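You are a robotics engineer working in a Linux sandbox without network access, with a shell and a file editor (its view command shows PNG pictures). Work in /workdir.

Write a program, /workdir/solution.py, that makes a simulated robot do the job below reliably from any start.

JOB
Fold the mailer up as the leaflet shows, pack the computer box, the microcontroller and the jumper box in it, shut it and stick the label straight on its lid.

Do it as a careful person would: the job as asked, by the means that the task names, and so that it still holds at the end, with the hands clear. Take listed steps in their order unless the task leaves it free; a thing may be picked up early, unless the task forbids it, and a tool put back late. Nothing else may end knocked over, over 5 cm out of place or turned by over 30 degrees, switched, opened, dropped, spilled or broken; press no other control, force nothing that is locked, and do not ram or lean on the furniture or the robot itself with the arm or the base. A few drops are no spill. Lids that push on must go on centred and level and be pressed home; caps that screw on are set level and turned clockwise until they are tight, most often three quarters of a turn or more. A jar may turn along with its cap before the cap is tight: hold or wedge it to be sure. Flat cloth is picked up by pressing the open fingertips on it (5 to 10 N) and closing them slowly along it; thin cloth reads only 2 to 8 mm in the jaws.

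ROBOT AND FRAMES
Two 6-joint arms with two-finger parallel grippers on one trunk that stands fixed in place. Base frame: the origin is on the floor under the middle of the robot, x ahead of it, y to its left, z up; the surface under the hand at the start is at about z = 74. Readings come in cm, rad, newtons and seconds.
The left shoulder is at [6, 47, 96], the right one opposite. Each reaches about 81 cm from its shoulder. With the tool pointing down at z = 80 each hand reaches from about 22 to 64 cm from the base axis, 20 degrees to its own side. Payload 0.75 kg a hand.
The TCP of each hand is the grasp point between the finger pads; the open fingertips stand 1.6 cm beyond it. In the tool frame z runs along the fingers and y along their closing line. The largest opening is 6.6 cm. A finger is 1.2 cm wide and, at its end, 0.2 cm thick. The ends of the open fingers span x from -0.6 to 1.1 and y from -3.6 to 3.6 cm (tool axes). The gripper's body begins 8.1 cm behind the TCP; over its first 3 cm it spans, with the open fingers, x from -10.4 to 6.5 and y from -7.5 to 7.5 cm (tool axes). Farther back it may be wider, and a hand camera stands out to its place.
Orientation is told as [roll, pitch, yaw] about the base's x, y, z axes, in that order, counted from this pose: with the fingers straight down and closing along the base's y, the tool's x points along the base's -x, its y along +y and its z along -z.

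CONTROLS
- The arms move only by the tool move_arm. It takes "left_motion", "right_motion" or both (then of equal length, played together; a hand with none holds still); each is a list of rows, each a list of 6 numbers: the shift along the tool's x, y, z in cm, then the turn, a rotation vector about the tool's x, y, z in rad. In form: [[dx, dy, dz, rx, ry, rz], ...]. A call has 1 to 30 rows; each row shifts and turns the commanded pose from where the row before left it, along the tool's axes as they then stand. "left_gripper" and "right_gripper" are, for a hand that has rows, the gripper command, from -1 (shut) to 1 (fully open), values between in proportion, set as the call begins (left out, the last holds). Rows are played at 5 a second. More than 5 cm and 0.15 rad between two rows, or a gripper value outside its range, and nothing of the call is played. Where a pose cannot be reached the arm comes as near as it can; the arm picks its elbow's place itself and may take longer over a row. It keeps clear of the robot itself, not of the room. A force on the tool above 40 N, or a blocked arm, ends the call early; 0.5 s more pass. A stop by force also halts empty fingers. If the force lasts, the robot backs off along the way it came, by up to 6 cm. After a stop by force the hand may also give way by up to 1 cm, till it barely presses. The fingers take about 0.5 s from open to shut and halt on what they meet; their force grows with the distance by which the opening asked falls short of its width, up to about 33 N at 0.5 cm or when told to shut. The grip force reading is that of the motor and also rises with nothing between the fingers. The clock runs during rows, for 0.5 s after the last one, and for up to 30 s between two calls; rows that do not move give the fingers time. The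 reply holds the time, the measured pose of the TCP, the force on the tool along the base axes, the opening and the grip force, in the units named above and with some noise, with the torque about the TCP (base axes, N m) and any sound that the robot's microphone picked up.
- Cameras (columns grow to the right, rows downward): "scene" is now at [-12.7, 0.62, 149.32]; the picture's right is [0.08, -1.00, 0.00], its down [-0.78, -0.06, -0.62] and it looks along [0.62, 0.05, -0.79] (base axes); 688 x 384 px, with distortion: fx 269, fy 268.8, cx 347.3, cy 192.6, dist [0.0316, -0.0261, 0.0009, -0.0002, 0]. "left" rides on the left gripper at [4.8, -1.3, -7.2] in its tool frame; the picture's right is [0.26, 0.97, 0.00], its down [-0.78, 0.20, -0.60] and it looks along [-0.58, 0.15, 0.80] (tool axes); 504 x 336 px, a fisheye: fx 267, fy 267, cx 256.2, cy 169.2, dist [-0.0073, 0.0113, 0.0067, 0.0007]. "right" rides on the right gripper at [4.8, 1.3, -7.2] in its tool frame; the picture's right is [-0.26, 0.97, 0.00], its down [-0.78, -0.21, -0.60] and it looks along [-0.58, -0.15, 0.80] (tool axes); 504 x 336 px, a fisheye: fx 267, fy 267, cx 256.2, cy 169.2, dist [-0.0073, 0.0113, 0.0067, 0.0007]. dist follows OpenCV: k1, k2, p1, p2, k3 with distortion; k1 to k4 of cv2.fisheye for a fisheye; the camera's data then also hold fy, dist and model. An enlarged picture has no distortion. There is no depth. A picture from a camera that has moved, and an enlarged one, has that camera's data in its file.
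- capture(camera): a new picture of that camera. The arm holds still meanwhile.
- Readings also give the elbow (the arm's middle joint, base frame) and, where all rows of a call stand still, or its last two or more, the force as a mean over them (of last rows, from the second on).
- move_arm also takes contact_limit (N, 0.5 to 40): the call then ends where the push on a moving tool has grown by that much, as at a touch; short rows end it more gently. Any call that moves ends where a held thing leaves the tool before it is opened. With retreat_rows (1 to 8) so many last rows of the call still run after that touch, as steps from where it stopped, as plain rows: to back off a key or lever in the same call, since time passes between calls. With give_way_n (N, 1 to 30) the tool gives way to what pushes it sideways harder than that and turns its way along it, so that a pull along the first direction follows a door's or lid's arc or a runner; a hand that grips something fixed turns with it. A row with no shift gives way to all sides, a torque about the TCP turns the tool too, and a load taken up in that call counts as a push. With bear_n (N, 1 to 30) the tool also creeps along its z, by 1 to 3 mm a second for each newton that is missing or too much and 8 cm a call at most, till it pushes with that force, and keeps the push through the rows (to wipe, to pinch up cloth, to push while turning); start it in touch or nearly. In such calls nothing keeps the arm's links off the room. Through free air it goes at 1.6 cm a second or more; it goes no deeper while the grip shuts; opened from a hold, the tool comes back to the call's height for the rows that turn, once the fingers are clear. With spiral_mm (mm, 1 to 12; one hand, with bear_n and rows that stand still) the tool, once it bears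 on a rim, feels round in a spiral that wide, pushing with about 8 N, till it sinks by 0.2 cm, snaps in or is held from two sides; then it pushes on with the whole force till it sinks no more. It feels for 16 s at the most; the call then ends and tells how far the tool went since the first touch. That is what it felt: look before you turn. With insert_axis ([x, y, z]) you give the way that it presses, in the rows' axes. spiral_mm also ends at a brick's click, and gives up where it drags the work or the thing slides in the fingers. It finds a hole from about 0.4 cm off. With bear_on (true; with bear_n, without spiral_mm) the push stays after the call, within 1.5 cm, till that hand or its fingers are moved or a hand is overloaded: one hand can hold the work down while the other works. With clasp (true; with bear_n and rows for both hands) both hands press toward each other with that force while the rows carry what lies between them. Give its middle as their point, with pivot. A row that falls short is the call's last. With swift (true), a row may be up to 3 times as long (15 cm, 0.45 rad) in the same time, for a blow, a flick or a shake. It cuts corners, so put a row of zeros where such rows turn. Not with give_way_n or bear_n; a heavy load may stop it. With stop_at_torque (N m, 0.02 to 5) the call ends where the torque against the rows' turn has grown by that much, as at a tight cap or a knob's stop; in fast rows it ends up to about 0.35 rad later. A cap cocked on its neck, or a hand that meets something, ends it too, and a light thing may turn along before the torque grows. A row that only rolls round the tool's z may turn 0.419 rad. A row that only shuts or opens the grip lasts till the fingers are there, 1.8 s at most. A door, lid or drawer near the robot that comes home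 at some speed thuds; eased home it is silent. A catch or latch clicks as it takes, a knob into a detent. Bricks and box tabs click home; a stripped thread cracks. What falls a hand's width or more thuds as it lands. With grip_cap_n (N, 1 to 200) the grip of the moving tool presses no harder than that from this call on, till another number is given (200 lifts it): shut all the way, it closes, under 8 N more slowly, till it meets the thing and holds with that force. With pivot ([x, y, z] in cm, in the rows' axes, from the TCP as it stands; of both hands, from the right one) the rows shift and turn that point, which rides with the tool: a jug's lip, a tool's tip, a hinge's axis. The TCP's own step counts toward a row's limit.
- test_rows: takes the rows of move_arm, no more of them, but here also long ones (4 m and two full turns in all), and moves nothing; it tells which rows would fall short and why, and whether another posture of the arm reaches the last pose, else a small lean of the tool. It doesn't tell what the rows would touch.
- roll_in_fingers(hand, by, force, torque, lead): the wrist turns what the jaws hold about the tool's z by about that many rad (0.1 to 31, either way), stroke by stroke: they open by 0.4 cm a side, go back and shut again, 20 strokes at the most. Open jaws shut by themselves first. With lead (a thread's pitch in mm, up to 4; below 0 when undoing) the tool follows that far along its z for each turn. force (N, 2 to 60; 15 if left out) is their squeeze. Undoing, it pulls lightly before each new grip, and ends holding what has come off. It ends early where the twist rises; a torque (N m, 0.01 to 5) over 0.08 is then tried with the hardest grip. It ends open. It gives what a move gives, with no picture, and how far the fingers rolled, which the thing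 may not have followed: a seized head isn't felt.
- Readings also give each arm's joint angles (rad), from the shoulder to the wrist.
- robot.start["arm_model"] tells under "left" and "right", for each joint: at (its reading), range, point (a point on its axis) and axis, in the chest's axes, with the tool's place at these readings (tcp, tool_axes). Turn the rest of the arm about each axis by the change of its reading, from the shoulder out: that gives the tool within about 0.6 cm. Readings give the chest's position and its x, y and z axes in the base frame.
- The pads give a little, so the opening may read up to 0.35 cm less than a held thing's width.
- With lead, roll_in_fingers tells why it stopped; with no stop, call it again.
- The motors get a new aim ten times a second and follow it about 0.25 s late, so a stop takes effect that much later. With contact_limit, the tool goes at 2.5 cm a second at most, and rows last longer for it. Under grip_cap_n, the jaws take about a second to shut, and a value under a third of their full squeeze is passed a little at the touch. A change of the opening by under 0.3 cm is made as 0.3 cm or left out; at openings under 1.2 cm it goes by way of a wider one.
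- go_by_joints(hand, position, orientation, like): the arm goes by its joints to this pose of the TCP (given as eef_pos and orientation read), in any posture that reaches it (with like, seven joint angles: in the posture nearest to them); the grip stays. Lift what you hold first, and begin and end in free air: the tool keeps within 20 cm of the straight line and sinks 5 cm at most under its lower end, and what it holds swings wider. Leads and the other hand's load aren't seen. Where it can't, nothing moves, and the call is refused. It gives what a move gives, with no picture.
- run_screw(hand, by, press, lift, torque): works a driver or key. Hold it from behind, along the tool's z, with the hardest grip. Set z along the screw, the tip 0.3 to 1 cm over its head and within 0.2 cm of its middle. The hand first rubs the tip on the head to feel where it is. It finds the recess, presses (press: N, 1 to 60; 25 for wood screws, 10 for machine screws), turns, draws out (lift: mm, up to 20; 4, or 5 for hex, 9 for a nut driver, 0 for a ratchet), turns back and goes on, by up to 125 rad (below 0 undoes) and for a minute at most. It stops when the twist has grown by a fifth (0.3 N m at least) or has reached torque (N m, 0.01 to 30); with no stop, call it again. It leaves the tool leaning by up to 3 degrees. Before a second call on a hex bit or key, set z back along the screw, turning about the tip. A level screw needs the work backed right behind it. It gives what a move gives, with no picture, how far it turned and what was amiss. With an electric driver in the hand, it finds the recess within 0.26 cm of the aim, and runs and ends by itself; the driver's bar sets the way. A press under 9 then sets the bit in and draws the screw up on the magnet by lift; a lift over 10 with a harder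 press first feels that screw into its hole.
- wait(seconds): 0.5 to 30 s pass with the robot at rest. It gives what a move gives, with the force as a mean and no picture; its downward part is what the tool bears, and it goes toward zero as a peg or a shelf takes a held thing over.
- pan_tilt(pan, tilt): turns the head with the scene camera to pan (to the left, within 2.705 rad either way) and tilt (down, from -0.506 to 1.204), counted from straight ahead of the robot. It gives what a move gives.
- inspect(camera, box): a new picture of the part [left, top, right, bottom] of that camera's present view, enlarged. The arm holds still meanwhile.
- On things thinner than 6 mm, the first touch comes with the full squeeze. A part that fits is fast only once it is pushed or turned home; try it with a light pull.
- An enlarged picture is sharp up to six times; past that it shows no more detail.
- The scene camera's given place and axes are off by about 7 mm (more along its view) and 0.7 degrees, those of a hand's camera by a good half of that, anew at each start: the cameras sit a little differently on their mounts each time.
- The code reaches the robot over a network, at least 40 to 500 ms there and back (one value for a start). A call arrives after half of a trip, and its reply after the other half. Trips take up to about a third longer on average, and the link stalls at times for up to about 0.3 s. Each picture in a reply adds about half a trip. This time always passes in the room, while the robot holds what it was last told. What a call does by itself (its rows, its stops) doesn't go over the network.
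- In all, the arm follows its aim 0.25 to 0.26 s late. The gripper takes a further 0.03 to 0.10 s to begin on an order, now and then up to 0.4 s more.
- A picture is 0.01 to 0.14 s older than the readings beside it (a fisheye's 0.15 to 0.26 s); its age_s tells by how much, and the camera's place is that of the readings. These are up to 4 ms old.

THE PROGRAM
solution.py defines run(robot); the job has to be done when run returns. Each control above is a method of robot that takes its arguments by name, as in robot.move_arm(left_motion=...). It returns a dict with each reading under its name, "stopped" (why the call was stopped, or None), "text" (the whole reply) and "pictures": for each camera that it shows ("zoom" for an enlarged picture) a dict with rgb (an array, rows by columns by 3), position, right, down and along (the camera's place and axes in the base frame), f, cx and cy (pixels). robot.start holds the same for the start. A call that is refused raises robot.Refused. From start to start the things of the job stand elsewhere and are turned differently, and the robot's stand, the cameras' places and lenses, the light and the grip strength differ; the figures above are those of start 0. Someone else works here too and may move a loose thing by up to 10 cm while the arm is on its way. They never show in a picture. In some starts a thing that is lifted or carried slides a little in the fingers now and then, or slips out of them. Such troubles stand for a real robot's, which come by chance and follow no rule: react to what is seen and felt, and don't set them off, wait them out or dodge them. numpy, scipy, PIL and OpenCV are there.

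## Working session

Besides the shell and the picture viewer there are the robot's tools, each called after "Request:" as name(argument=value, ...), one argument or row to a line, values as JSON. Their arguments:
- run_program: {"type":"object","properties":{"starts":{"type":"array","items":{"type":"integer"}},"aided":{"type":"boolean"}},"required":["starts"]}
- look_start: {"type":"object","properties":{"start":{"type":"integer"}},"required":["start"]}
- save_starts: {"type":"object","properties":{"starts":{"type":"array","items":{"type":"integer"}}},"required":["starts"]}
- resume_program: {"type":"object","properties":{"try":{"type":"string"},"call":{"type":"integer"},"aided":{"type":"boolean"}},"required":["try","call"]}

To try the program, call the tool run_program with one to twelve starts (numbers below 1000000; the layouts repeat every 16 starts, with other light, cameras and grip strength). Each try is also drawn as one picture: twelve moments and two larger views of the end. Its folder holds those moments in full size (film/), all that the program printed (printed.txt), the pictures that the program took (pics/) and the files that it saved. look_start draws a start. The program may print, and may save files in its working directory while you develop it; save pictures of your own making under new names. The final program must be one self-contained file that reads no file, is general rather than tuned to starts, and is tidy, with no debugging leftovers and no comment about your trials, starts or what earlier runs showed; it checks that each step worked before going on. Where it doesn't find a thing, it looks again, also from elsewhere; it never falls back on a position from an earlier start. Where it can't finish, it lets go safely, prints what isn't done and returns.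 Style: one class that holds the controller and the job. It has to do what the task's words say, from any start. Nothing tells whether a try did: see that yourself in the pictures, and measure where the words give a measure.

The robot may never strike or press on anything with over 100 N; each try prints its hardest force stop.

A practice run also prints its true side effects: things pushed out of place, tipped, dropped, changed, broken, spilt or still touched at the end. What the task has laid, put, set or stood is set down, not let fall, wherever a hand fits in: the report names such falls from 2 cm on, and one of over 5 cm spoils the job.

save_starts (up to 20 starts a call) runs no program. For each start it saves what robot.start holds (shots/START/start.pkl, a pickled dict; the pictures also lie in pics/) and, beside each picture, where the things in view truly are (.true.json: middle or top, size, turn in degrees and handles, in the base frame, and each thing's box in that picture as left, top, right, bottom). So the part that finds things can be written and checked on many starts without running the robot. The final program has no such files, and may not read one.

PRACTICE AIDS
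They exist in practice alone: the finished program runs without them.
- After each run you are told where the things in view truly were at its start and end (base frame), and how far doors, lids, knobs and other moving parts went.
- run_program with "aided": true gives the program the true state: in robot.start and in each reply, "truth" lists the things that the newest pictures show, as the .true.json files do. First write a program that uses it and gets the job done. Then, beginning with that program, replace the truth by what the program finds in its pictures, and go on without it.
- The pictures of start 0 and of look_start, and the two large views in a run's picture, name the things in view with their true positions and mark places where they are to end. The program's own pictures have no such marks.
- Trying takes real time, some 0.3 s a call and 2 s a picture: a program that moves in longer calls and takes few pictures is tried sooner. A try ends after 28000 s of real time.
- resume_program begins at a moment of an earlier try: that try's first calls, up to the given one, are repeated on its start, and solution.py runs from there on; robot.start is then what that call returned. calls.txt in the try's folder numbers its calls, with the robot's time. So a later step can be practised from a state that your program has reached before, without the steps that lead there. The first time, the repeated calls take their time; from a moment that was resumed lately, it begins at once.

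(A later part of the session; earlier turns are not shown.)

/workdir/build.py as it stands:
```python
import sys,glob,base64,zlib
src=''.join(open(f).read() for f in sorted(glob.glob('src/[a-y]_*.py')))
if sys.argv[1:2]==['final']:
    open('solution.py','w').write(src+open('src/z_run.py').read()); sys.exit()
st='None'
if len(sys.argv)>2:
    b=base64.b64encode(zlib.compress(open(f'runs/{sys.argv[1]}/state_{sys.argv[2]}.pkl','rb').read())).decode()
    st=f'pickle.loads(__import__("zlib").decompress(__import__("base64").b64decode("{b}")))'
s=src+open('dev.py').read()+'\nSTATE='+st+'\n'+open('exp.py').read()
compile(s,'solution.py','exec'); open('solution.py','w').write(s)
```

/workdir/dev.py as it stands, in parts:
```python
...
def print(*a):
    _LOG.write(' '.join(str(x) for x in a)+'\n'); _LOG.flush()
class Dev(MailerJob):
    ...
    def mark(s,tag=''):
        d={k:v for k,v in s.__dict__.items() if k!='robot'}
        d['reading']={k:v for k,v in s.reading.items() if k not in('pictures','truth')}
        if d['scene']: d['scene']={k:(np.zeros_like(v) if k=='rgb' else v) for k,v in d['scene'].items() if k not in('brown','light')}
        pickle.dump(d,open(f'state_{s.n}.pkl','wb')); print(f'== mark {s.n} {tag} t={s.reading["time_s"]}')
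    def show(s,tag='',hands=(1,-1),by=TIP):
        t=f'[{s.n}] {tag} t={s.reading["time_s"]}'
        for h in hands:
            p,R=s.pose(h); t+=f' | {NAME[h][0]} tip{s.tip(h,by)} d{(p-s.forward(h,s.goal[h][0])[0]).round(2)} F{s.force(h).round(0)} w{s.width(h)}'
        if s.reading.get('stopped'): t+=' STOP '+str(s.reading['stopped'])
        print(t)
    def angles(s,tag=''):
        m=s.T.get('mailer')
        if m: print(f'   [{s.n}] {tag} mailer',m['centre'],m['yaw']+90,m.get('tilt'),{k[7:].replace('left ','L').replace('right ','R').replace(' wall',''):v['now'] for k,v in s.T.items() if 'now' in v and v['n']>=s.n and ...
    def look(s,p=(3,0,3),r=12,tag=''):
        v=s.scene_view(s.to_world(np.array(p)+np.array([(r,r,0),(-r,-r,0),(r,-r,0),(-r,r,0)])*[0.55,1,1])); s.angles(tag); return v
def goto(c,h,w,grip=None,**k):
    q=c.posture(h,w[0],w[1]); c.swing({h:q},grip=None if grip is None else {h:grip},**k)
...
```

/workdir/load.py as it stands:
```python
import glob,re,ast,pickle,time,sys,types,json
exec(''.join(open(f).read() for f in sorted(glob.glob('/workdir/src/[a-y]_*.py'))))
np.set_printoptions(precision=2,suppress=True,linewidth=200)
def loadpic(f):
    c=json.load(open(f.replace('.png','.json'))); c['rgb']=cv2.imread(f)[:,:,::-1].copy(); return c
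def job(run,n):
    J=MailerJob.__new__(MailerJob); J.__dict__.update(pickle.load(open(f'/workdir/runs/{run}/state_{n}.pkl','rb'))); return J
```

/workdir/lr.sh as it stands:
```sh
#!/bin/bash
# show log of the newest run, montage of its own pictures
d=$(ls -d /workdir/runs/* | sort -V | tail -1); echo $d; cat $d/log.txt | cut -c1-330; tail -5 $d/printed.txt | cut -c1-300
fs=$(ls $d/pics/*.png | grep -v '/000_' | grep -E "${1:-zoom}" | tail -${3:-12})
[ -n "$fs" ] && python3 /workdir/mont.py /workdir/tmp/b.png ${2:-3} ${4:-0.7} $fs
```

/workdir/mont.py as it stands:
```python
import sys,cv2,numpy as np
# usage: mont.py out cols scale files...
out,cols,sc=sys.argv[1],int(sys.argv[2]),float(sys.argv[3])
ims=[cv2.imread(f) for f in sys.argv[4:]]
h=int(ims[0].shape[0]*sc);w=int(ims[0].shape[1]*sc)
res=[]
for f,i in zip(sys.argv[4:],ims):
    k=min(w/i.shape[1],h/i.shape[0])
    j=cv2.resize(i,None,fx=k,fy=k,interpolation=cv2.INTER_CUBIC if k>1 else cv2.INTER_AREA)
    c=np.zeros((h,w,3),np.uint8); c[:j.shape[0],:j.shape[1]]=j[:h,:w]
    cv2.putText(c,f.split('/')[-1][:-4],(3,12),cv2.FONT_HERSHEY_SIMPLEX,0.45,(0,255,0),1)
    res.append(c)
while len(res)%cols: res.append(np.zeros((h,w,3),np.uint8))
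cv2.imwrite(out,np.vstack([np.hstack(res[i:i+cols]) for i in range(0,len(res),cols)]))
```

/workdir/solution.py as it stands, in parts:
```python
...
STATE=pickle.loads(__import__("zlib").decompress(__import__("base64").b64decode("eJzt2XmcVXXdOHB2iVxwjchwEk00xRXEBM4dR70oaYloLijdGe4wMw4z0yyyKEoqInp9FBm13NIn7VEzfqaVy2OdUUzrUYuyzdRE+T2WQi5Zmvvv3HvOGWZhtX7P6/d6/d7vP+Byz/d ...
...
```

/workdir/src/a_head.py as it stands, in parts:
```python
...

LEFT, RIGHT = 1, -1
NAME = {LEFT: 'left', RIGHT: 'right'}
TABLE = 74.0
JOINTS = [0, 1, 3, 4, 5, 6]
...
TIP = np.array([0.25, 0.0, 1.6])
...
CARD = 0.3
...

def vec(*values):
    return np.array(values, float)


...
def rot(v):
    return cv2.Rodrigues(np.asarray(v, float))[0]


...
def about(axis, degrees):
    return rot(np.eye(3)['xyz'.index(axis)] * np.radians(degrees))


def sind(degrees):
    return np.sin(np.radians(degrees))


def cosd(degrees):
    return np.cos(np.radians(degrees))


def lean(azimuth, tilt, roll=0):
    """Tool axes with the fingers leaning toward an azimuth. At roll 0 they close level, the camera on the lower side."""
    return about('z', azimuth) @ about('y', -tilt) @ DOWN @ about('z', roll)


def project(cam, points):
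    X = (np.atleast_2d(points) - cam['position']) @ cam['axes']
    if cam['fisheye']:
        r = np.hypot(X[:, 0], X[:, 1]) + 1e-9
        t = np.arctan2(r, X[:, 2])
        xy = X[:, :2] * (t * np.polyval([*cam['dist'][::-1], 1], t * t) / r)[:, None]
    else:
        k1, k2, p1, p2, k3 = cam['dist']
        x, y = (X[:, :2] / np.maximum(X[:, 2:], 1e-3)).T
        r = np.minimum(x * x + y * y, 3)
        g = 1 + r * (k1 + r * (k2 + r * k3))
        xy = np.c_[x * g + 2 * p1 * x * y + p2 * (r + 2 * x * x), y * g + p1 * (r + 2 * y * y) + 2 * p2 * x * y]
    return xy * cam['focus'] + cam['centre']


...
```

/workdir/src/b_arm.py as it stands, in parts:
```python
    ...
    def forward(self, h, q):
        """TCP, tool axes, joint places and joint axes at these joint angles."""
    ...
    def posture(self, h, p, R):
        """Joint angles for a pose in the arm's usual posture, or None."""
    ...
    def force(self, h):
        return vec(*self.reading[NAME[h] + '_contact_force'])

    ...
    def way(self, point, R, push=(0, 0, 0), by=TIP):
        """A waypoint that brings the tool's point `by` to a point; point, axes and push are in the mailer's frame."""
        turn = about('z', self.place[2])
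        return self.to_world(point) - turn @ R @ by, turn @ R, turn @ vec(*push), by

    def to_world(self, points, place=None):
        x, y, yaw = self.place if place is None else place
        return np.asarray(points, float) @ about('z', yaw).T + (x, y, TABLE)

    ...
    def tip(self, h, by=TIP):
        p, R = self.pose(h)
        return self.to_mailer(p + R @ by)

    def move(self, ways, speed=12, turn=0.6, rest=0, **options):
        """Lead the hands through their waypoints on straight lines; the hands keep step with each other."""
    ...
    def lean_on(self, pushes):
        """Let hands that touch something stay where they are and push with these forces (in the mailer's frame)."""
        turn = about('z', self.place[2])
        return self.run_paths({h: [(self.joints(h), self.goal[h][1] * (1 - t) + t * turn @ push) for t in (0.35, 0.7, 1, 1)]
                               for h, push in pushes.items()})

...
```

```bash
cd /workdir; grep -B1 -A0 "RESULT left outer" runs/027_start9/log.txt | head -2;  grep "Linner" runs/027_start9/log.txt | head -4
cat >> dev.py <<'E'
UP=vec(0,0,1)
def pin(c,h,x,y,F=18,tilt=25):
    R=lean(90*-h,tilt,0)
    goto(c,h,c.way((x,y,4),R),grip=6.6)
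    c.move({h:[c.way((x,y,1.2),R),c.way((x,y,0.45),R,-3*UP)]},speed=5,rest=1)
    c.lean_on({h:-F*UP}); c.show('pinned',(h,))
def prise(c,h,E,L,tilt=12,F=6,top=40,gap=0.9):
    n=vec(0,h,0); E=vec(*E,0); up=UP; by=vec(0.35,3.45*h,1.5); R=lean(-90*h,tilt,-90*h)
    goto(c,h,c.way(E+(gap+1)*n+3*up,R,by=by),grip=6.6)
    c.move({h:[c.way(E+gap*n+0.5*up,R,by=by),c.way(E+gap*n,R,(0,0,-4),by)]},speed=4,rest=1)
    z=c.tip(h,by)[2]
    W=lambda d,a,F=0,Fz=0: c.way(E-L*n+(L+d)*(cosd(a)*n+sind(a)*up)+z*up,R,-F*(cosd(a)*n+sind(a)*up)-Fz*up,by)
    c.move({h:[W(0,0,F,f) for f in (6,5,4,3,2,1,0)]+[W(0,t,F) for t in np.linspace(0,top,11)[1:]]},speed=3,rest=1)
    print('prised',z,c.tip(h,by),c.force(h)); c.look((E[0],12*h,2),12)
    c.move({h:[W(2,top)]},speed=6,rest=1); c.look((E[0],12*h,2),12)
    return z
E
cat > exp.py <<'E'
def run(robot):
    c=Dev(robot,STATE); print(c.place); h=1
    pin(c,-1,1,-3)
    z=prise(c,1,(8.7,13.65),5.15); c.mark()
    by=vec(0.35,3.45,1.5); R=lean(-90,52,-90)
    W=lambda y,zz,x=9.0: c.way((x,y,z+zz),R,by=by)
    def L(tag):
        c.show(tag,(1,),by); c.look((8,8,2),10)
    c.move({1:[W(15,2),W(14.6,0.45)]},speed=6,rest=1); L('before')
    for y,zz in ((12,0.45),(10.3,0.45),(9.2,0.5),(8.8,1.0),(7.5,1.0)):
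        c.move({1:[W(y,zz)]},speed=4,rest=1); L(f'in {y}')
    c.mark()
    for w in (35,65):
        c.move({1:[c.way((5.67+3.5*cosd(w),7.5,3.5*sind(w)),R,by=by)]},speed=4,rest=1); L('w %d'%w)
    c.mark()
E
python3 build.py 024_start9 23
```

```text
   [63]  mailer [32.9, 8.1, 74.1] -9.0 0 {'Lback ear': 6.9}
RESULT left outer wall tilt 20 angles [1.9, 2.3, 3.6, 0.4] [32.9, 8.1, 74.1]
   [59]  mailer [32.9, 8.1, 74.1] -9.0 0 {'Linner': 5.2, 'Lwall top': 5.4, 'Louter': 2.3, 'Lback ear': 6.9}
   [61]  mailer [32.9, 8.1, 74.1] -9.0 0 {'Linner': 11.8, 'Lwall top': 12.1, 'Louter': 3.6, 'Lback ear': 6.9}
```

Request:
resume_program(
  try="024_start9",
  call=23,
  aided=true,
)

```text
start 9: the program ran to its end; ended at 55 s after 25 calls; force stops 0; side effects: parcel is still touched; parcel left back ear is still touched; picture: runs/028_start9/film.png
truly, at the start (base frame, cm): mailer middle [32.7, 7.8, 74.1], turned -99.0 degrees; computer box middle [52.4, 25.5, 74.8], turned -31.0 degrees; mailer inside top [33.1, 7.7, 74.3], turned -99.0 degrees; microcontroller middle [42.0, -11.7, 74.8], turned -8.0 degrees; jumper box middle [65.5, 31.0, 74.8], turned -8.0 degrees; label middle [47.4, -18.1, 81.6], turned -85.0 degrees; mailer right inner wall middle [29.9, -10.9, 74.1], turned to 0.0 degrees (shut 90.0, open 0.0); mailer right wall top middle [30.4, -7.5, 74.1], turned to 0.0 degrees (shut 90.0, open 0.0); mailer right outer wall middle [30.9, -4.1, 74.1], turned to -0.0 degrees (shut 90.0, open 0.0); mailer right back ear middle [39.6, -4.4, 74.1], turned to 0.0 degrees (shut 90.0, open 0.0); mailer right front ear middle [22.5, -1.8, 74.1], turned to -0.0 degrees (shut 90.0, open 0.0); mailer right lid wing middle [48.5, -4.7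, 74.1], turned to 0.0 degrees (shut 90.0, open 0.0); label feeder middle [53.5, -17.5, 77.7], turned -85.0 degrees; mailer back wall middle [41.4, 6.5, 74.1], turned to -0.0 degrees (shut 90.0, open 0.0); mailer front wall middle [24.0, 9.1, 74.1], turned to 0.0 degrees (shut 90.0, open 0.0); mailer lid middle [49.9, 5.2, 74.1], turned to -0.0 degrees (shut 90.0, open 0.0)
truly, at the end (base frame, cm): mailer middle [32.8, 8.0, 74.1], turned -99.0 degrees; computer box middle [52.4, 25.5, 74.8], turned -31.0 degrees; mailer inside top [33.2, 7.9, 74.3], turned -99.0 degrees; microcontroller middle [42.0, -11.7, 74.8], turned -8.0 degrees; jumper box middle [65.5, 31.0, 74.8], turned -8.0 degrees; label middle [47.4, -18.1, 81.6], turned -85.0 degrees; mailer left back ear middle [42.2, 14.1, 76.7], turned to 114.4 degrees (shut 90.0, open 0.0); mailer back wall middle [41.5, 6.7, 74.5], turned to 6.3 degrees (shut 90.0, open 0.0); mailer right outer wall middle [31.0, -3.9, 74.2], turned to 0.0 degrees (shut 90.0, open 0.0); mailer right back ear middle [39.7, -4.2, 74.5], turned to 0.0 degrees (shut 90.0, open 0.0); mailer front wall middle [24.1, 9.3, 74.2], turned to 0.0 degrees (shut 90.0, open 0.0); mailer left outer wall middle [34.6, 19.9, 74.2], turned to 0.2 degrees (shut 90.0, open 0.0); mailer left lid wing middle [51.5, 15.3, 75.4], turned to -0.0 degrees (shut 90.0, open 0.0); mailer right wall top middle [30.5, -7.3, 74.2], turned to -0.0 degrees (shut 90.0, open 0.0); mailer right front ear middle [22.6, -1.6, 74.2], turned to 0.1 degrees (shut 90.0, open 0.0); mailer lid middle [50.0, 5.4, 75.4], turned to -0.9 degrees (shut 90.0, open 0.0)
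truly, parts that move: mailer right inner wall turns from 90 (shut) to 0 (open) degrees: 0 at the start, 0 to 0 on the way, -0 at the end; mailer right wall top turns from 90 (shut) to 0 (open) degrees: 0 at the start, 0 to 0 on the way, -0 at the end; mailer right outer wall turns from 90 (shut) to 0 (open) degrees: -0 at the start, -0 to -0 on the way, 0 at the end; mailer right back ear turns from 90 (shut) to 0 (open) degrees: 0 at the start, 0 to 0 on the way, 0 at the end; mailer right front ear turns from 90 (shut) to 0 (open) degrees: -0 at the start, -0 to 0.1 on the way, 0.1 at the end; mailer right lid wing turns from 90 (shut) to 0 (open) degrees: 0 at the start, 0 to 0 on the way, 0 at the end; mailer back wall turns from 90 (shut) to 0 (open) degrees: -0 at the start, -0 to 14.5 on the way, 6.3 at the end; mailer front wall turns from 90 (shut) to 0 (open) degrees: 0 at the start, 0 to 0 on the way, 0 at the end
```

```bash
cd /workdir; ./lr.sh zoom 3 9 0.65
```

```text
/workdir/runs/028_start9
[32.92  7.6  -9.09]
[26] pinned t=31.3 | r tip[ 1.36 -2.84  0.48] d[ 0.04  0.05 -0.05] F[-4. -9. 28.] w6.59
prised 0.057322924058183844 [ 8.5  12.96  3.26] [-1.6  7.7  1.1]
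   [30]  mailer [32.8, 7.9, 74.1] -9.0 0 {'Lback ear': 38.1}
   [32]  mailer [32.8, 7.9, 74.1] -9.0 0 {'Lback ear': 14.2}
== mark 32  t=40.7
[33] before t=43.4 | l tip[ 8.99 14.55  0.61] d[-0.01 -0.04  0.11] F[-2.  2.  3.] w6.59
   [34]  mailer [32.8, 7.9, 74.1] -9.0 0 {'Lback ear': 14.2}
[35] in 12 t=45.3 | l tip[ 8.86 12.12  0.43] d[-0.1   0.13 -0.08] F[-5.  2.  3.] w6.59
   [36]  mailer [32.8, 7.9, 74.1] -9.0 0 {'Lback ear': 19.1}
[37] in 10.3 t=47.0 | l tip[ 8.84 10.49  0.44] d[-0.11  0.2  -0.07] F[-4.  3.  2.] w6.59
   [38]  mailer [32.8, 8.0, 74.1] -9.0 0 {'Lback ear': 28.7}
[39] in 9.2 t=48.4 | l tip[8.87 9.83 0.4 ] d[-0.    0.62 -0.17] F[-4.  5.  3.] w6.59
   [40]  mailer [32.8, 8.0, 74.1] -9.0 0 {'Lback ear': 33.3}
[41] in 8.8 t=49.7 | l tip[8.91 9.69 0.5 ] d[ 0.1   0.85 -0.57] F[ 0.  5. -6.] w6.59
   [42]  mailer [32.8, 8.0, 74.1] -9.0 0 {'Lback ear': 38.9}
[43] in 7.5 t=51.2 | l tip[9.3  9.31 0.29] d[ 0.64  1.68 -0.78] F[-5. 10.  1.] w6.59
   [44]  mailer [32.8, 8.0, 74.1] -9.0 0 {'back': 2.0, 'Lback ear': 39.5}
== mark 44  t=51.2
[45] w 35 t=52.6 | l tip[9.11 9.32 0.92] d[ 0.9   1.64 -1.1 ] F[ 10.   1. -14.] w6.59
   [46]  mailer [32.8, 8.0, 74.1] -9.0 0 {'back': 14.5, 'Lback ear': 41.9}
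[47] w 65 t=54.3 | l tip[7.43 7.55 3.39] d[0.26 0.01 0.23] F[ 6. -1. -3.] w6.59
   [48]  mailer [32.8, 8.0, 74.1] -9.0 0 {'back': 6.3, 'lid': -0.9, 'Lback ear': 114.4}
== mark 48  t=54.3
```

View /workdir/tmp/b.png

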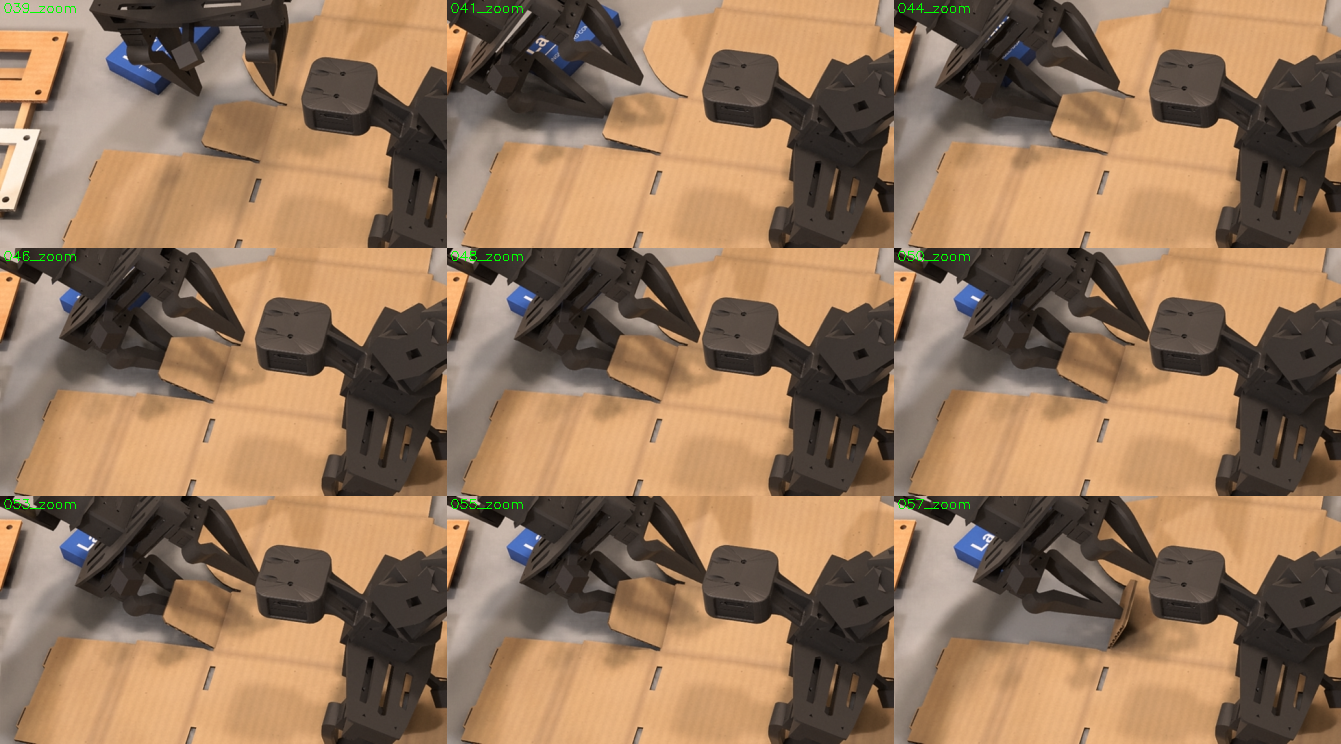

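```bash
cd /workdir; cat > exp.py <<'E'
def run(robot):
    c=Dev(robot,STATE); h=1; z=0.06
    by=vec(0.35,3.45,1.5); R=lean(-90,52,-90)
    W=lambda y,zz,x=10.8: c.way((x,y,z+zz),R,by=by)
    A=lambda w,y,r=5.1,d=0.0: c.way((5.67+r*cosd(w)+d*sind(w),y,r*sind(w)-d*cosd(w)+0.15),R,by=by)
    def L(tag):
        c.show(tag,(1,),by); c.look((8,8,2),10)
    c.move({1:[W(15,2),W(14.2,0.55),W(10.2,0.55)]},speed=5,rest=1); L('in')
    for w in (20,35,50):
        c.move({1:[A(w-7,10.2,d=-0.3),A(w,10.2,d=-0.3)]},speed=4,rest=1); L(f'ear w {w}')
    c.move({1:[A(35,10.2),A(20,10.2),A(8,10.2,d=0.1)]},speed=4,rest=1); L(f'down')
    c.move({1:[A(8,7.3,d=0.1)]},speed=4,rest=1); L(f'under')
    c.mark()
    for w in (30,50,70,50,30):
        c.move({1:[A(w,7.3,d=0.3)]},speed=3,rest=1); L(f'w {w}')
    c.mark()
E
python3 build.py 028_start9 32
```

```text
(no output)
```

Request:
resume_program(
  try="028_start9",
  call=32,
  aided=true,
)

```text
start 9: the program ran to its end; ended at 62 s after 22 calls; force stops 0; side effects: parcel is still touched; parcel left back ear is still touched; picture: runs/029_start9/film.png
truly, at the start (base frame, cm): mailer middle [32.7, 7.8, 74.1], turned -99.0 degrees; computer box middle [52.4, 25.5, 74.8], turned -31.0 degrees; mailer inside top [33.1, 7.7, 74.3], turned -99.0 degrees; microcontroller middle [42.0, -11.7, 74.8], turned -8.0 degrees; jumper box middle [65.5, 31.0, 74.8], turned -8.0 degrees; label middle [47.4, -18.1, 81.6], turned -85.0 degrees; mailer right inner wall middle [29.9, -10.9, 74.1], turned to 0.0 degrees (shut 90.0, open 0.0); mailer right wall top middle [30.4, -7.5, 74.1], turned to 0.0 degrees (shut 90.0, open 0.0); mailer right outer wall middle [30.9, -4.1, 74.1], turned to -0.0 degrees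 (shut 90.0, open 0.0); mailer right back ear middle [39.6, -4.4, 74.1], turned to 0.0 degrees (shut 90.0, open 0.0); mailer right front ear middle [22.5, -1.8, 74.1], turned to -0.0 degrees (shut 90.0, open 0.0); mailer right lid wing middle [48.5, -4.7, 74.1], turned to 0.0 degrees (shut 90.0, open 0.0); label feeder middle [53.5, -17.5, 77.7], turned -85.0 degrees; mailer back wall middle [41.4, 6.5, 74.1], turned to -0.0 degrees (shut 90.0, open 0.0); mailer front wall middle [24.0, 9.1, 74.1], turned to 0.0 degrees (shut 90.0, open 0.0); mailer lid middle [49.9, 5.2, 74.1], turned to -0.0 degrees (shut 90.0, open 0.0)
truly, at the end (base frame, cm): mailer middle [32.8, 8.0, 74.1], turned -99.0 degrees; computer box middle [52.4, 25.5, 74.8], turned -31.0 degrees; mailer inside top [33.2, 7.9, 74.3], turned -99.0 degrees; microcontroller middle [42.0, -11.7, 74.8], turned -8.0 degrees; jumper box middle [65.5, 31.0, 74.8], turned -8.0 degrees; label middle [47.4, -18.1, 81.6], turned -85.0 degrees; mailer left back ear middle [41.8, 17.3, 76.9], turned to 34.2 degrees (shut 90.0, open 0.0); mailer left lid wing middle [49.8, 15.5, 80.4], turned to -0.0 degrees (shut 90.0, open 0.0); mailer back wall middle [41.0, 6.7, 75.8], turned to 31.8 degrees (shut 90.0, open 0.0); mailer right outer wall middle [31.0, -3.9, 74.2], turned to 0.0 degrees (shut 90.0, open 0.0); mailer lid middle [48.3, 5.6, 80.4], turned to -0.1 degrees (shut 90.0, open 0.0); mailer right back ear middle [39.3, -4.1, 75.7], turned to 0.0 degrees (shut 90.0, open 0.0); mailer front wall middle [24.1, 9.3, 74.2], turned to 0.0 degrees (shut 90.0, open 0.0); mailer right wall top middle [30.5, -7.3, 74.2], turned to -0.0 degrees (shut 90.0, open 0.0); mailer right front ear middle [22.6, -1.6, 74.2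], turned to 0.0 degrees (shut 90.0, open 0.0); mailer left outer wall middle [34.6, 19.8, 74.2], turned to 0.0 degrees (shut 90.0, open 0.0)
truly, parts that move: mailer right inner wall turns from 90 (shut) to 0 (open) degrees: 0 at the start, 0 to 0 on the way, -0 at the end; mailer right wall top turns from 90 (shut) to 0 (open) degrees: 0 at the start, 0 to 0 on the way, -0 at the end; mailer right outer wall turns from 90 (shut) to 0 (open) degrees: -0 at the start, -0 to -0 on the way, 0 at the end; mailer right back ear turns from 90 (shut) to 0 (open) degrees: 0 at the start, 0 to 0 on the way, 0 at the end; mailer right front ear turns from 90 (shut) to 0 (open) degrees: -0 at the start, -0 to -0 on the way, 0 at the end; mailer right lid wing turns from 90 (shut) to 0 (open) degrees: 0 at the start, 0 to 0 on the way, 0 at the end; mailer back wall turns from 90 (shut) to 0 (open) degrees: -0 at the start, -0 to 64.3 on the way, 31.8 at the end; mailer front wall turns from 90 (shut) to 0 (open) degrees: 0 at the start, 0 to 0 on the way, 0 at the end
```

```bash
cd /workdir; ./lr.sh zoom 4 11 0.5
```

```text
/workdir/runs/029_start9
[33] in t=44.2 | l tip[10.81 10.38  0.46] d[ 0.07  0.18 -0.15] F[-5.  3.  2.] w6.59
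   [34]  mailer [32.8, 7.9, 74.1] -9.0 0 {'Lback ear': 29.7}
[35] ear w 20 t=45.9 | l tip[10.31 10.42  1.84] d[-0.02  0.2  -0.33] F[ 6. -2. -6.] w6.59
   [36]  mailer [32.8, 8.0, 74.1] -9.0 0 {'back': 6.9, 'Lback ear': 44.9}
[37] ear w 35 t=47.4 | l tip[ 9.69 10.55  3.21] d[ 0.06  0.33 -0.11] F[ 6. -2. -5.] w6.59
   [38]  mailer [32.8, 8.0, 74.1] -9.0 0 {'back': 3.4, 'Lback ear': 63.1}
[39] ear w 50 t=48.8 | l tip[ 8.81 10.55  4.29] d[0.13 0.32 0.04] F[ 6. -2. -4.] w6.59
   [40]  mailer [32.8, 8.0, 74.1] -9.0 0 {'back': 2.4, 'Lback ear': 69.6}
[41] down t=51.1 | l tip[10.72 10.37  0.75] d[ 0.05  0.17 -0.01] F[-6.  2.  3.] w6.59
   [42]  mailer [32.8, 8.0, 74.1] -9.0 0 {'Lback ear': 34.8}
[43] under t=53.0 | l tip[11.15  9.12  0.05] d[ 0.75  1.69 -0.73] F[-4.  8.  2.] w6.59
   [44]  mailer [32.8, 8.0, 74.1] -9.0 0 {'back': 3.0, 'Lback ear': 38.5}
== mark 44  t=53.0
[45] w 30 t=54.6 | l tip[10.76  8.86  1.6 ] d[ 0.8   1.41 -0.85] F[ 9.  1. -9.] w6.59
   [46]  mailer [32.8, 8.0, 74.1] -9.0 0 {'back': 21.4, 'Lback ear': 40.4}
[47] w 50 t=56.5 | l tip[9.93 8.93 3.1 ] d[ 1.04  1.44 -0.77] F[  9.   1. -10.] w6.59
   [48]  mailer [32.8, 8.0, 74.1] -9.0 0 {'back': 42.9, 'Lback ear': 40.4}
[49] w 70 t=58.1 | l tip[8.5  8.83 4.29] d[ 1.04  1.33 -0.56] F[ 8.  0. -8.] w6.59
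   [50]  mailer [32.8, 8.0, 74.1] -9.0 0 {'back': 64.3, 'Lback ear': 39.6}
[51] w 50 t=59.8 | l tip[9.72 8.83 3.51] d[ 0.79  1.38 -0.36] F[-4.  8.  1.] w6.59
   [52]  mailer [32.8, 8.0, 74.1] -9.0 0 {'back': 47.4, 'Lback ear': 38.9}
[53] w 30 t=61.7 | l tip[10.63  8.6   2.21] d[ 0.6   1.2  -0.23] F[-4.  5.  2.] w6.59
   [54]  mailer [32.8, 8.0, 74.1] -9.0 0 {'back': 31.8, 'Lback ear': 34.2}
== mark 54  t=61.7
```

View /workdir/tmp/b.png

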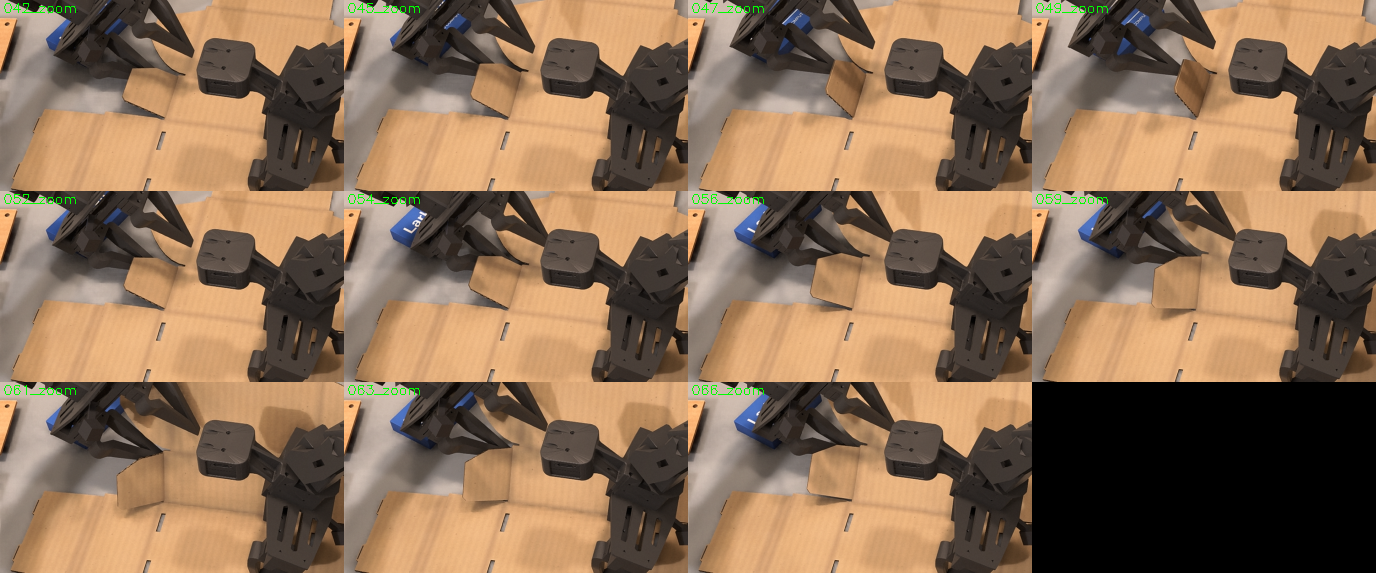

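```bash
cd /workdir
python3 - <<'E'
s=open('src/a_head.py').read()
s=s.replace('''

def vec(*values):''','''

def panel_tree():
    """For each panel of the blank: its parent, a point on its crease, the axis it folds about and its corners when flat."""
    def span(x0, x1, y0, y1):
        return [(x0, y0), (x1, y0), (x1, y1), (x0, y1)]

    tree = {'base': (None, (0, 0), (0, 0), span(-5.67, 5.67, -8.83, 8.83))}
    for end in (BACK, FRONT):
        tree['wall', end] = 'base', (5.67 * end, 0), (0, -end), span(5.67 * end, 11.97 * end, -8.5, 8.5)
    tree['lid'] = ('wall', BACK), (11.97, 0), (0, -1), span(11.97, 23.0, -7.64, 7.64)
    tree['tuck'] = 'lid', (23.0, 0), (0, -1), [(23.0, -7.2), (27.5, -7.2), (28.6, -6.0), (28.6, 6.0), (27.5, 7.2), (23.0, 7.2)]
    for h in NAME:
        for end in (BACK, FRONT):
            ear = [(5.85, 8.5), (11.65, 8.5), (11.65, 11.4), (10.3, 13.65), (5.85, 13.65)]
            tree['ear', end, h] = ('wall', end), (0, 8.5 * h), (h, 0), [(x * end, y * h) for x, y in ear]
        tree['outer', h] = 'base', (0, 8.83 * h), (h, 0), span(-5.6, 5.6, 8.83 * h, 15.13 * h)
        tree['top', h] = ('outer', h), (0, 15.13 * h), (h, 0), span(-5.6, 5.6, 15.13 * h, 15.83 * h)
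        tree['inner', h] = ('top', h), (0, 15.83 * h), (h, 0), span(-5.3, 5.3, 15.83 * h, 21.95 * h)
        wing = [(12.2, 7.64), (22.8, 7.64), (20.2, 13.0), (17.0, 13.0), (14.6, 11.7), (12.8, 9.7)]
        tree['wing', h] = 'lid', (0, 7.64 * h), (h, 0), [(x, y * h) for x, y in wing]
    return tree


PANELS = panel_tree()


def vec(*values):''',1)
s=s.replace("LEFT, RIGHT = 1, -1\n","LEFT, RIGHT = 1, -1\nBACK, FRONT = 1, -1\n")
s=s.replace('''def project(cam, points):''','''def folded(panel, points, angles):
    """Where points of a panel, given as on the flat blank with their height over it, lie when the creases have these angles."""
    points = np.array(points, float)
    while panel != 'base':
        parent, hinge, axis, _ = PANELS[panel]
        hinge = vec(*hinge, CARD / 2)
        points = (points - hinge) @ rot(vec(*axis, 0) * np.radians(angles.get(panel, 0))).T + hinge
        panel = parent
    return points


def project(cam, points):''',1)
open('src/a_head.py','w').write(s)
E
cat > chk.py <<'E'
# offline clearance checker (dev only)
from load import *
def polypts(poly,step=0.4):
    P=np.array(poly,float); lo,hi=P.min(0),P.max(0)
    G=np.mgrid[lo[0]:hi[0]:step*2,lo[1]:hi[1]:step*2].reshape(2,-1).T
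    G=[g for g in G if cv2.pointPolygonTest(P.astype(np.float32),tuple(map(float,g)),False)>0]
    for a,b in zip(P,np.roll(P,-1,0)): G+=list(np.linspace(a,b,int(np.linalg.norm(b-a)/step)+2))
    return np.c_[np.array(G),np.full(len(G),0.15)]
PTS={k:polypts(v[3]) for k,v in PANELS.items()}
def boxd(X,lo,hi):
    d=np.maximum(lo-X,X-hi); return np.linalg.norm(np.maximum(d,0),axis=1)+np.minimum(d.max(1),0)
def parts(h,w):
    P={'rail':((-3.2,-7.6,-10),(2,7.6,-7.7)),'cam':((2,-1.3*h-1.4,-9.6),(6.4,-1.3*h+1.4,-7.3)),'d405':((-10.4,-2.6,-14),(-4,2.6,-10)),'body':((-4,-2.6,-22),(2.5,2.6,-10))}
    return P
def fingerbox(z,w,s):
    t=np.clip((1.6-z)/6.9,0,1); x0=-0.15-2.65*t; x1=0.9+1.9*t; a=w/2+0.45*t; b=w/2+0.25+2.75*t
    return (x0,x1,a,b) if s>0 else (x0,x1,-b,-a)
def handsdf(X,h,w):
    out={k:boxd(X,np.array(a),np.array(b)) for k,(a,b) in parts(h,w).items()}
    for s in (1,-1):
        x0,x1,y0,y1=fingerbox(X[:,2],w,s); n=len(X)
        out['f%+d'%s]=boxd(X,np.c_[x0,y0,np.full(n,-7.7)],np.c_[x1,y1,np.full(n,1.6)])*0.93
    return out
def handpts(h,w):
    out={}
    for k,(a,b) in parts(h,w).items():
        out[k]=np.array(np.meshgrid(*[np.linspace(a[i],b[i],int((b[i]-a[i])/1.5)+2) for i in range(3)])).reshape(3,-1).T
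    for s in (1,-1):
        L=[]
        for z in np.linspace(1.6,-7.7,12):
            x0,x1,y0,y1=fingerbox(z,w,s); L+=[(x,y,z) for x in (x0,(x0+x1)/2,x1) for y in (y0,y1)]
        out['f%+d'%s]=np.array(L)
    return out
J=job('024_start3',23); J.offset={h:np.zeros(6) for h in NAME}
def clear(hands,angles,place=(33.7,0,0),lim=1.2,skip=(),boxes={}):
    """hands: {h:(point,R,by,width)} in mailer frame -> string of near misses"""
    J.place=vec(*place); out=[]; W={}
    for h,(pt,R,by,w) in hands.items():
        p=vec(*pt)-R@by; hp={k:v@R.T+p for k,v in handpts(h,w).items()}; W[h]=(p,R,w,hp); near=[]
        for k in PANELS:
            X=(folded(k,PTS[k],angles)-p)@R
            for part,d in handsdf(X,h,w).items():
                if d.min()-0.15<lim and k not in skip: near.append((d.min()-0.15,f'{part}/{k}'))
        for part,X in hp.items():
            if X[:,2].min()<lim+1 and part[0]!='f': near.append((X[:,2].min(),f'{part}/table'))
            d=boxd(J.to_world(X),vec(-50,-60,77.2),vec(17.8,60,83.2)).min()
            if d<lim+0.5: near.append((d,f'{part}/DECK'))
            for n,(lo,hi) in boxes.items():
                d=boxd(X,vec(*lo),vec(*hi)).min()
                if d<lim: near.append((d,f'{part}/{n}'))
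        wp=J.way(pt,R,by=by); q=J.posture(h,wp[0],wp[1])
        if q is None: near.append((-9,'UNREACHABLE'))
        else:
            pl=J.forward(h,q)[2]; arm=np.linspace(pl[2],pl[4],12)
            d=boxd(arm,vec(-50,-60,77.2),vec(17.8,60,83.2)).min()-3.5
            if d<lim: near.append((d,'arm/DECK'))
            if abs(q[4])<0.2: near.append((0,'SINGULAR'))
        out.append(NAME[h][0]+('' if q is None else '[%.1f %.1f %.1f]'%tuple(q[3:]))+' '+' '.join(f'{n}:{d:.1f}' for d,n in sorted(near)).replace("'",'').replace(', ',','))
    if len(W)==2:
        p,R,w,_=W[1]; d=min((v.min(),a+'/'+b) for b,X in W[-1][3].items() for a,v in handsdf((X-p)@R,1,w).items())
        out.append('hands %.1f %s'%d)
    return ' | '.join(out)
def wallpt(f,w,r,y,d=0.15): return vec(f*(5.67+r*cosd(w)+d*sind(w)),y,0.15+r*sind(w)-d*cosd(w))
E
cat > t1.py <<'E'
from chk import *
by=vec(0.35,3.45,1.5)
print('S1')
for w,psi in ((0,0),(45,0),(65,5),(80,20),(92,32)):
    A={('wall',1):w,('ear',1,1):40}
    print(w,clear({1:(wallpt(1,w,5.1,8.9),about('y',-psi)@lean(-90,52,-90),by,6.6),-1:((-1,-4,0.3),lean(90,25,0),TIP,6.6)},A,skip=('base',)))
print('S2')
for al,t,roll in ((80,55,0),(70,55,0),(60,55,0),(70,55,180),(60,60,30),(60,60,-30)):
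  print(al,t,roll)
  for w in (45,70,95,120,140):
    A={('wall',1):w,('ear',1,1):35}
    print('  ',w,clear({1:(wallpt(1,w,4.8,7,0.6),lean(al+180,t,roll),TIP,0),-1:((1,-15,0.3),lean(90,40,0),TIP,6.6)},A,skip=('base',('outer',-1),('top',-1),('inner',-1)),lim=0.6))
E
python3 t1.py
```

```text
S1
0 l[1.4 0.8 -0.6] f+1/(ear,1,1):0.1 f+1/(wall,1):0.1 f+1/(wing,1):1.0 f+1/lid:1.1 | r[0.6 0.5 -1.2] f+1/(wall,-1):0.8 | hands 9.5 f-1/f-1
45 l[1.4 0.7 -0.5] f+1/(ear,1,1):-0.1 f+1/(wall,1):0.1 f+1/(wing,1):0.5 f+1/lid:1.2 | r[0.6 0.5 -1.2] f+1/(wall,-1):0.8 | hands 8.8 f-1/f-1
65 l[1.5 0.7 -0.7] f+1/(ear,1,1):-0.2 f+1/(wall,1):0.1 f+1/(wing,1):0.7 | r[0.6 0.5 -1.2] f+1/(wall,-1):0.8 | hands 7.5 f-1/d405
80 l[2.0 0.6 -1.3] f+1/(ear,1,1):-0.2 f+1/(wall,1):0.1 f+1/(wing,1):0.7 | r[0.6 0.5 -1.2] rail/(wing,-1):0.3 rail/lid:0.4 f+1/(wall,-1):0.8 f-1/(ear,1,-1):1.1 f-1/(wall,1):1.1 | hands 6.2 f-1/d405
92 l[2.4 0.6 -1.9] f+1/(ear,1,1):-0.2 f+1/(wall,1):0.1 f+1/(wing,1):0.7 | r[0.6 0.5 -1.2] rail/(wing,-1):-1.3 rail/lid:-1.2 f-1/lid:-0.1 f-1/(wing,-1):-0.1 f-1/(wall,1):-0.0 f-1/(ear,1,-1):0.0 f+1/(wall,-1):0.8 | hands 6.0 f-1/d405
S2
80 55 0
   45 l[1.3 0.9 -2.2] f+1/(wing,1):-1.1 f-1/(ear,1,1):-0.8 rail/(wing,1):-0.8 f-1/(wall,1):-0.5 f+1/(wall,1):-0.4 f+1/lid:-0.3 f+1/(ear,1,1):-0.2 f-1/lid:0.4 f-1/(wing,1):0.6 | r[1.5 0.6 -2.4]  | hands 20.6 f-1/f-1
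   70 l[1.4 0.9 -2.2] f+1/(wing,1):-0.6 f-1/(ear,1,1):-0.6 rail/(wing,1):-0.5 f-1/(wall,1):-0.5 f-1/(wing,1):-0.2 f-1/lid:-0.1 f+1/lid:0.1 f+1/(wall,1):0.1 f+1/(ear,1,1):0.4 | r[1.5 0.6 -2.4]  | hands 20.6 f+1/f-1
   95 l[1.4 0.9 -2.3] f-1/(wing,1):-1.1 f-1/(wall,1):-0.2 f-1/(ear,1,1):-0.1 rail/(wing,1):-0.1 f-1/lid:-0.1 f+1/(wall,1):0.4 | r[1.5 0.6 -2.4]  | hands 20.5 f+1/f-1
   120 l[1.5 0.9 -2.3] f-1/(wall,1):0.0 f-1/(ear,1,1):0.0 f+1/(wall,1):0.3 f-1/(wing,1):0.5 rail/(wing,1):0.5 f-1/lid:0.5 f+1/(ear,1,1):0.6 | r[1.5 0.6 -2.4]  | hands 20.3 f+1/f-1
   140 l[1.5 0.8 -2.4] f-1/(wall,1):0.0 f-1/(ear,1,1):0.1 f+1/(wall,1):0.3 f+1/(ear,1,1):0.5 | r[1.5 0.6 -2.4]  | hands 20.2 f+1/f-1
70 55 0
   45 l[1.2 1.1 -2.2] rail/(wing,1):-1.3 f+1/(wing,1):-1.2 f-1/(ear,1,1):-0.6 f-1/(wall,1):-0.5 f+1/(wall,1):-0.4 f+1/lid:-0.4 f+1/(ear,1,1):0.1 f-1/(wing,1):0.3 f-1/lid:0.3 | r[1.5 0.6 -2.4]  | hands 20.6 f+1/f-1
   70 l[1.2 1.1 -2.2] f-1/(wing,1):-0.6 rail/(wing,1):-0.6 f-1/(wall,1):-0.5 f-1/(ear,1,1):-0.5 f-1/lid:-0.1 f+1/(wing,1):-0.0 f+1/lid:0.2 f+1/(wall,1):0.2 f+1/(ear,1,1):0.6 | r[1.5 0.6 -2.4]  | hands 20.5 f+1/f-1
   95 l[1.2 1.0 -2.2] f-1/(wing,1):-0.4 f-1/(wall,1):0.1 f-1/lid:0.1 f-1/(ear,1,1):0.1 rail/(wing,1):0.3 f+1/(wall,1):0.4 | r[1.5 0.6 -2.4]  | hands 20.4 f+1/f-1
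   120 l[1.3 1.0 -2.3] f-1/(wall,1):0.2 f-1/(ear,1,1):0.2 f+1/(wall,1):0.4 | r[1.5 0.6 -2.4]  | hands 20.3 f+1/f-1
   140 l[1.3 1.0 -2.3] f-1/(wall,1):0.1 f-1/(ear,1,1):0.2 f+1/(wall,1):0.3 | r[1.5 0.6 -2.4]  | hands 20.2 f+1/f-1
60 55 0
   45 l[1.0 1.2 -2.1] f+1/(wing,1):-1.3 rail/(wing,1):-1.2 f-1/(ear,1,1):-0.6 f-1/(wall,1):-0.5 f+1/lid:-0.4 f+1/(wall,1):-0.2 f-1/(wing,1):-0.2 f-1/lid:0.2 f+1/(ear,1,1):0.3 body/(wing,1):0.4 | r[1.5 0.6 -2.4]  | hands 20.6 f+1/f-1
   70 l[1.1 1.2 -2.2] f-1/(wing,1):-1.3 rail/(wing,1):-0.5 f-1/(wall,1):-0.4 f-1/(ear,1,1):-0.2 f-1/lid:-0.1 f+1/lid:0.3 f+1/(wing,1):0.3 f+1/(wall,1):0.3 | r[1.5 0.6 -2.4]  | hands 20.5 f+1/f-1
   95 l[1.1 1.2 -2.2] f-1/(wall,1):0.2 f-1/(wing,1):0.2 f-1/lid:0.2 f-1/(ear,1,1):0.4 f+1/(wall,1):0.4 | r[1.5 0.6 -2.4]  | hands 20.4 f+1/f-1
   120 l[1.1 1.1 -2.2] f-1/(wall,1):0.3 f+1/(wall,1):0.4 f-1/(ear,1,1):0.5 | r[1.5 0.6 -2.4]  | hands 20.3 f+1/f-1
   140 l[1.2 1.1 -2.3] f-1/(wall,1):0.2 f+1/(wall,1):0.3 f-1/(ear,1,1):0.4 | r[1.5 0.6 -2.4]  | hands 20.2 f+1/f-1
70 55 180
   45 l[1.2 1.1 1.0] f-1/(wing,1):-1.2 rail/(wing,1):-0.8 f+1/(ear,1,1):-0.6 f+1/(wall,1):-0.5 f-1/lid:-0.4 f-1/(wall,1):-0.4 f-1/(ear,1,1):0.1 f+1/(wing,1):0.3 f+1/lid:0.3 d405/table:1.0 | r[1.5 0.6 -2.4]  | hands 20.5 f-1/f-1
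   70 l[1.2 1.1 0.9] cam/(wing,1):-1.2 f+1/(wing,1):-0.6 f+1/(wall,1):-0.5 f+1/(ear,1,1):-0.5 f+1/lid:-0.2 f-1/(wing,1):0.1 f-1/lid:0.1 f-1/(wall,1):0.1 rail/(wing,1):0.2 f-1/(ear,1,1):0.6 | r[1.5 0.6 -2.4]  | hands 20.4 f-1/f-1
   95 l[1.2 1.0 0.9] f+1/(wing,1):-0.3 f+1/lid:0.0 f+1/(wall,1):0.0 f+1/(ear,1,1):0.1 f-1/(wall,1):0.4 | r[1.5 0.6 -2.4]  | hands 20.3 f-1/f-1
   120 l[1.3 1.0 0.8] f+1/(wall,1):0.2 f+1/(ear,1,1):0.3 f-1/(wall,1):0.5 | r[1.5 0.6 -2.4]  | hands 20.2 f-1/f-1
   140 l[1.3 1.0 0.8] f+1/(wall,1):0.2 f+1/(ear,1,1):0.3 f-1/(wall,1):0.4 | r[1.5 0.6 -2.4]  | hands 20.1 f-1/f-1
60 60 30
   45 l[1.1 1.3 -2.7] f+1/(wing,1):-1.3 rail/(wing,1):-1.3 f-1/(ear,1,1):-0.6 f-1/(wall,1):-0.5 f+1/(wall,1):-0.4 f+1/lid:-0.4 f-1/(wing,1):-0.0 f+1/(ear,1,1):0.1 f-1/lid:0.5 | r[1.5 0.6 -2.4]  | hands 20.7 f+1/f-1
   70 l[1.1 1.3 -2.7] f-1/(wing,1):-0.5 f-1/(wall,1):-0.3 f-1/(ear,1,1):-0.3 f+1/(wing,1):-0.2 f+1/(wall,1):0.0 rail/(wing,1):0.0 f+1/lid:0.1 f-1/lid:0.3 f+1/(ear,1,1):0.4 | r[1.5 0.6 -2.4]  | hands 20.6 f+1/f-1
   95 l[1.2 1.2 -2.8] f-1/(wall,1):0.0 f-1/(ear,1,1):0.1 f-1/(wing,1):0.2 f+1/(wall,1):0.4 f-1/lid:0.5 f+1/lid:0.6 | r[1.5 0.6 -2.4]  | hands 20.5 f+1/f-1
   120 l[1.2 1.2 -2.8] f-1/(wall,1):0.3 f+1/(wall,1):0.5 f-1/(ear,1,1):0.6 | r[1.5 0.6 -2.4]  | hands 20.4 f+1/f-1
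   140 l[1.2 1.2 -2.9] f-1/(wall,1):0.3 f+1/(wall,1):0.5 f-1/(ear,1,1):0.5 | r[1.5 0.6 -2.4]  | hands 20.3 f+1/f-1
60 60 -30
   45 l[1.1 1.3 -1.7] rail/(wing,1):-1.0 f-1/(wall,1):-0.5 f-1/(ear,1,1):-0.5 f+1/(wing,1):-0.4 f-1/(wing,1):-0.3 f-1/lid:-0.3 f+1/lid:0.1 f+1/(wall,1):0.1 f+1/(ear,1,1):0.4 body/(wing,1):0.5 | r[1.5 0.6 -2.4]  | hands 20.6 f+1/f-1
   70 l[1.1 1.3 -1.7] f-1/(wing,1):-0.9 rail/(wing,1):-0.5 f-1/(wall,1):-0.1 f-1/(ear,1,1):-0.1 f-1/lid:-0.0 f+1/(wall,1):0.4 | r[1.5 0.6 -2.4]  | hands 20.5 f+1/f-1
   95 l[1.2 1.2 -1.7] f-1/(wall,1):0.1 f-1/(ear,1,1):0.1 f+1/(wall,1):0.4 rail/(wing,1):0.5 f-1/lid:0.6 | r[1.5 0.6 -2.4]  | hands 20.4 f+1/f-1
   120 l[1.2 1.2 -1.8] f-1/(wall,1):0.0 f-1/(ear,1,1):0.2 f+1/(wall,1):0.3 f+1/(ear,1,1):0.5 | r[1.5 0.6 -2.4]  | hands 20.3 f+1/f-1
   140 l[1.2 1.2 -1.8] f-1/(wall,1):-0.1 f+1/(wall,1):0.1 f-1/(ear,1,1):0.3 f+1/(ear,1,1):0.5 | r[1.5 0.6 -2.4]  | hands 20.2 f+1/f-1
```

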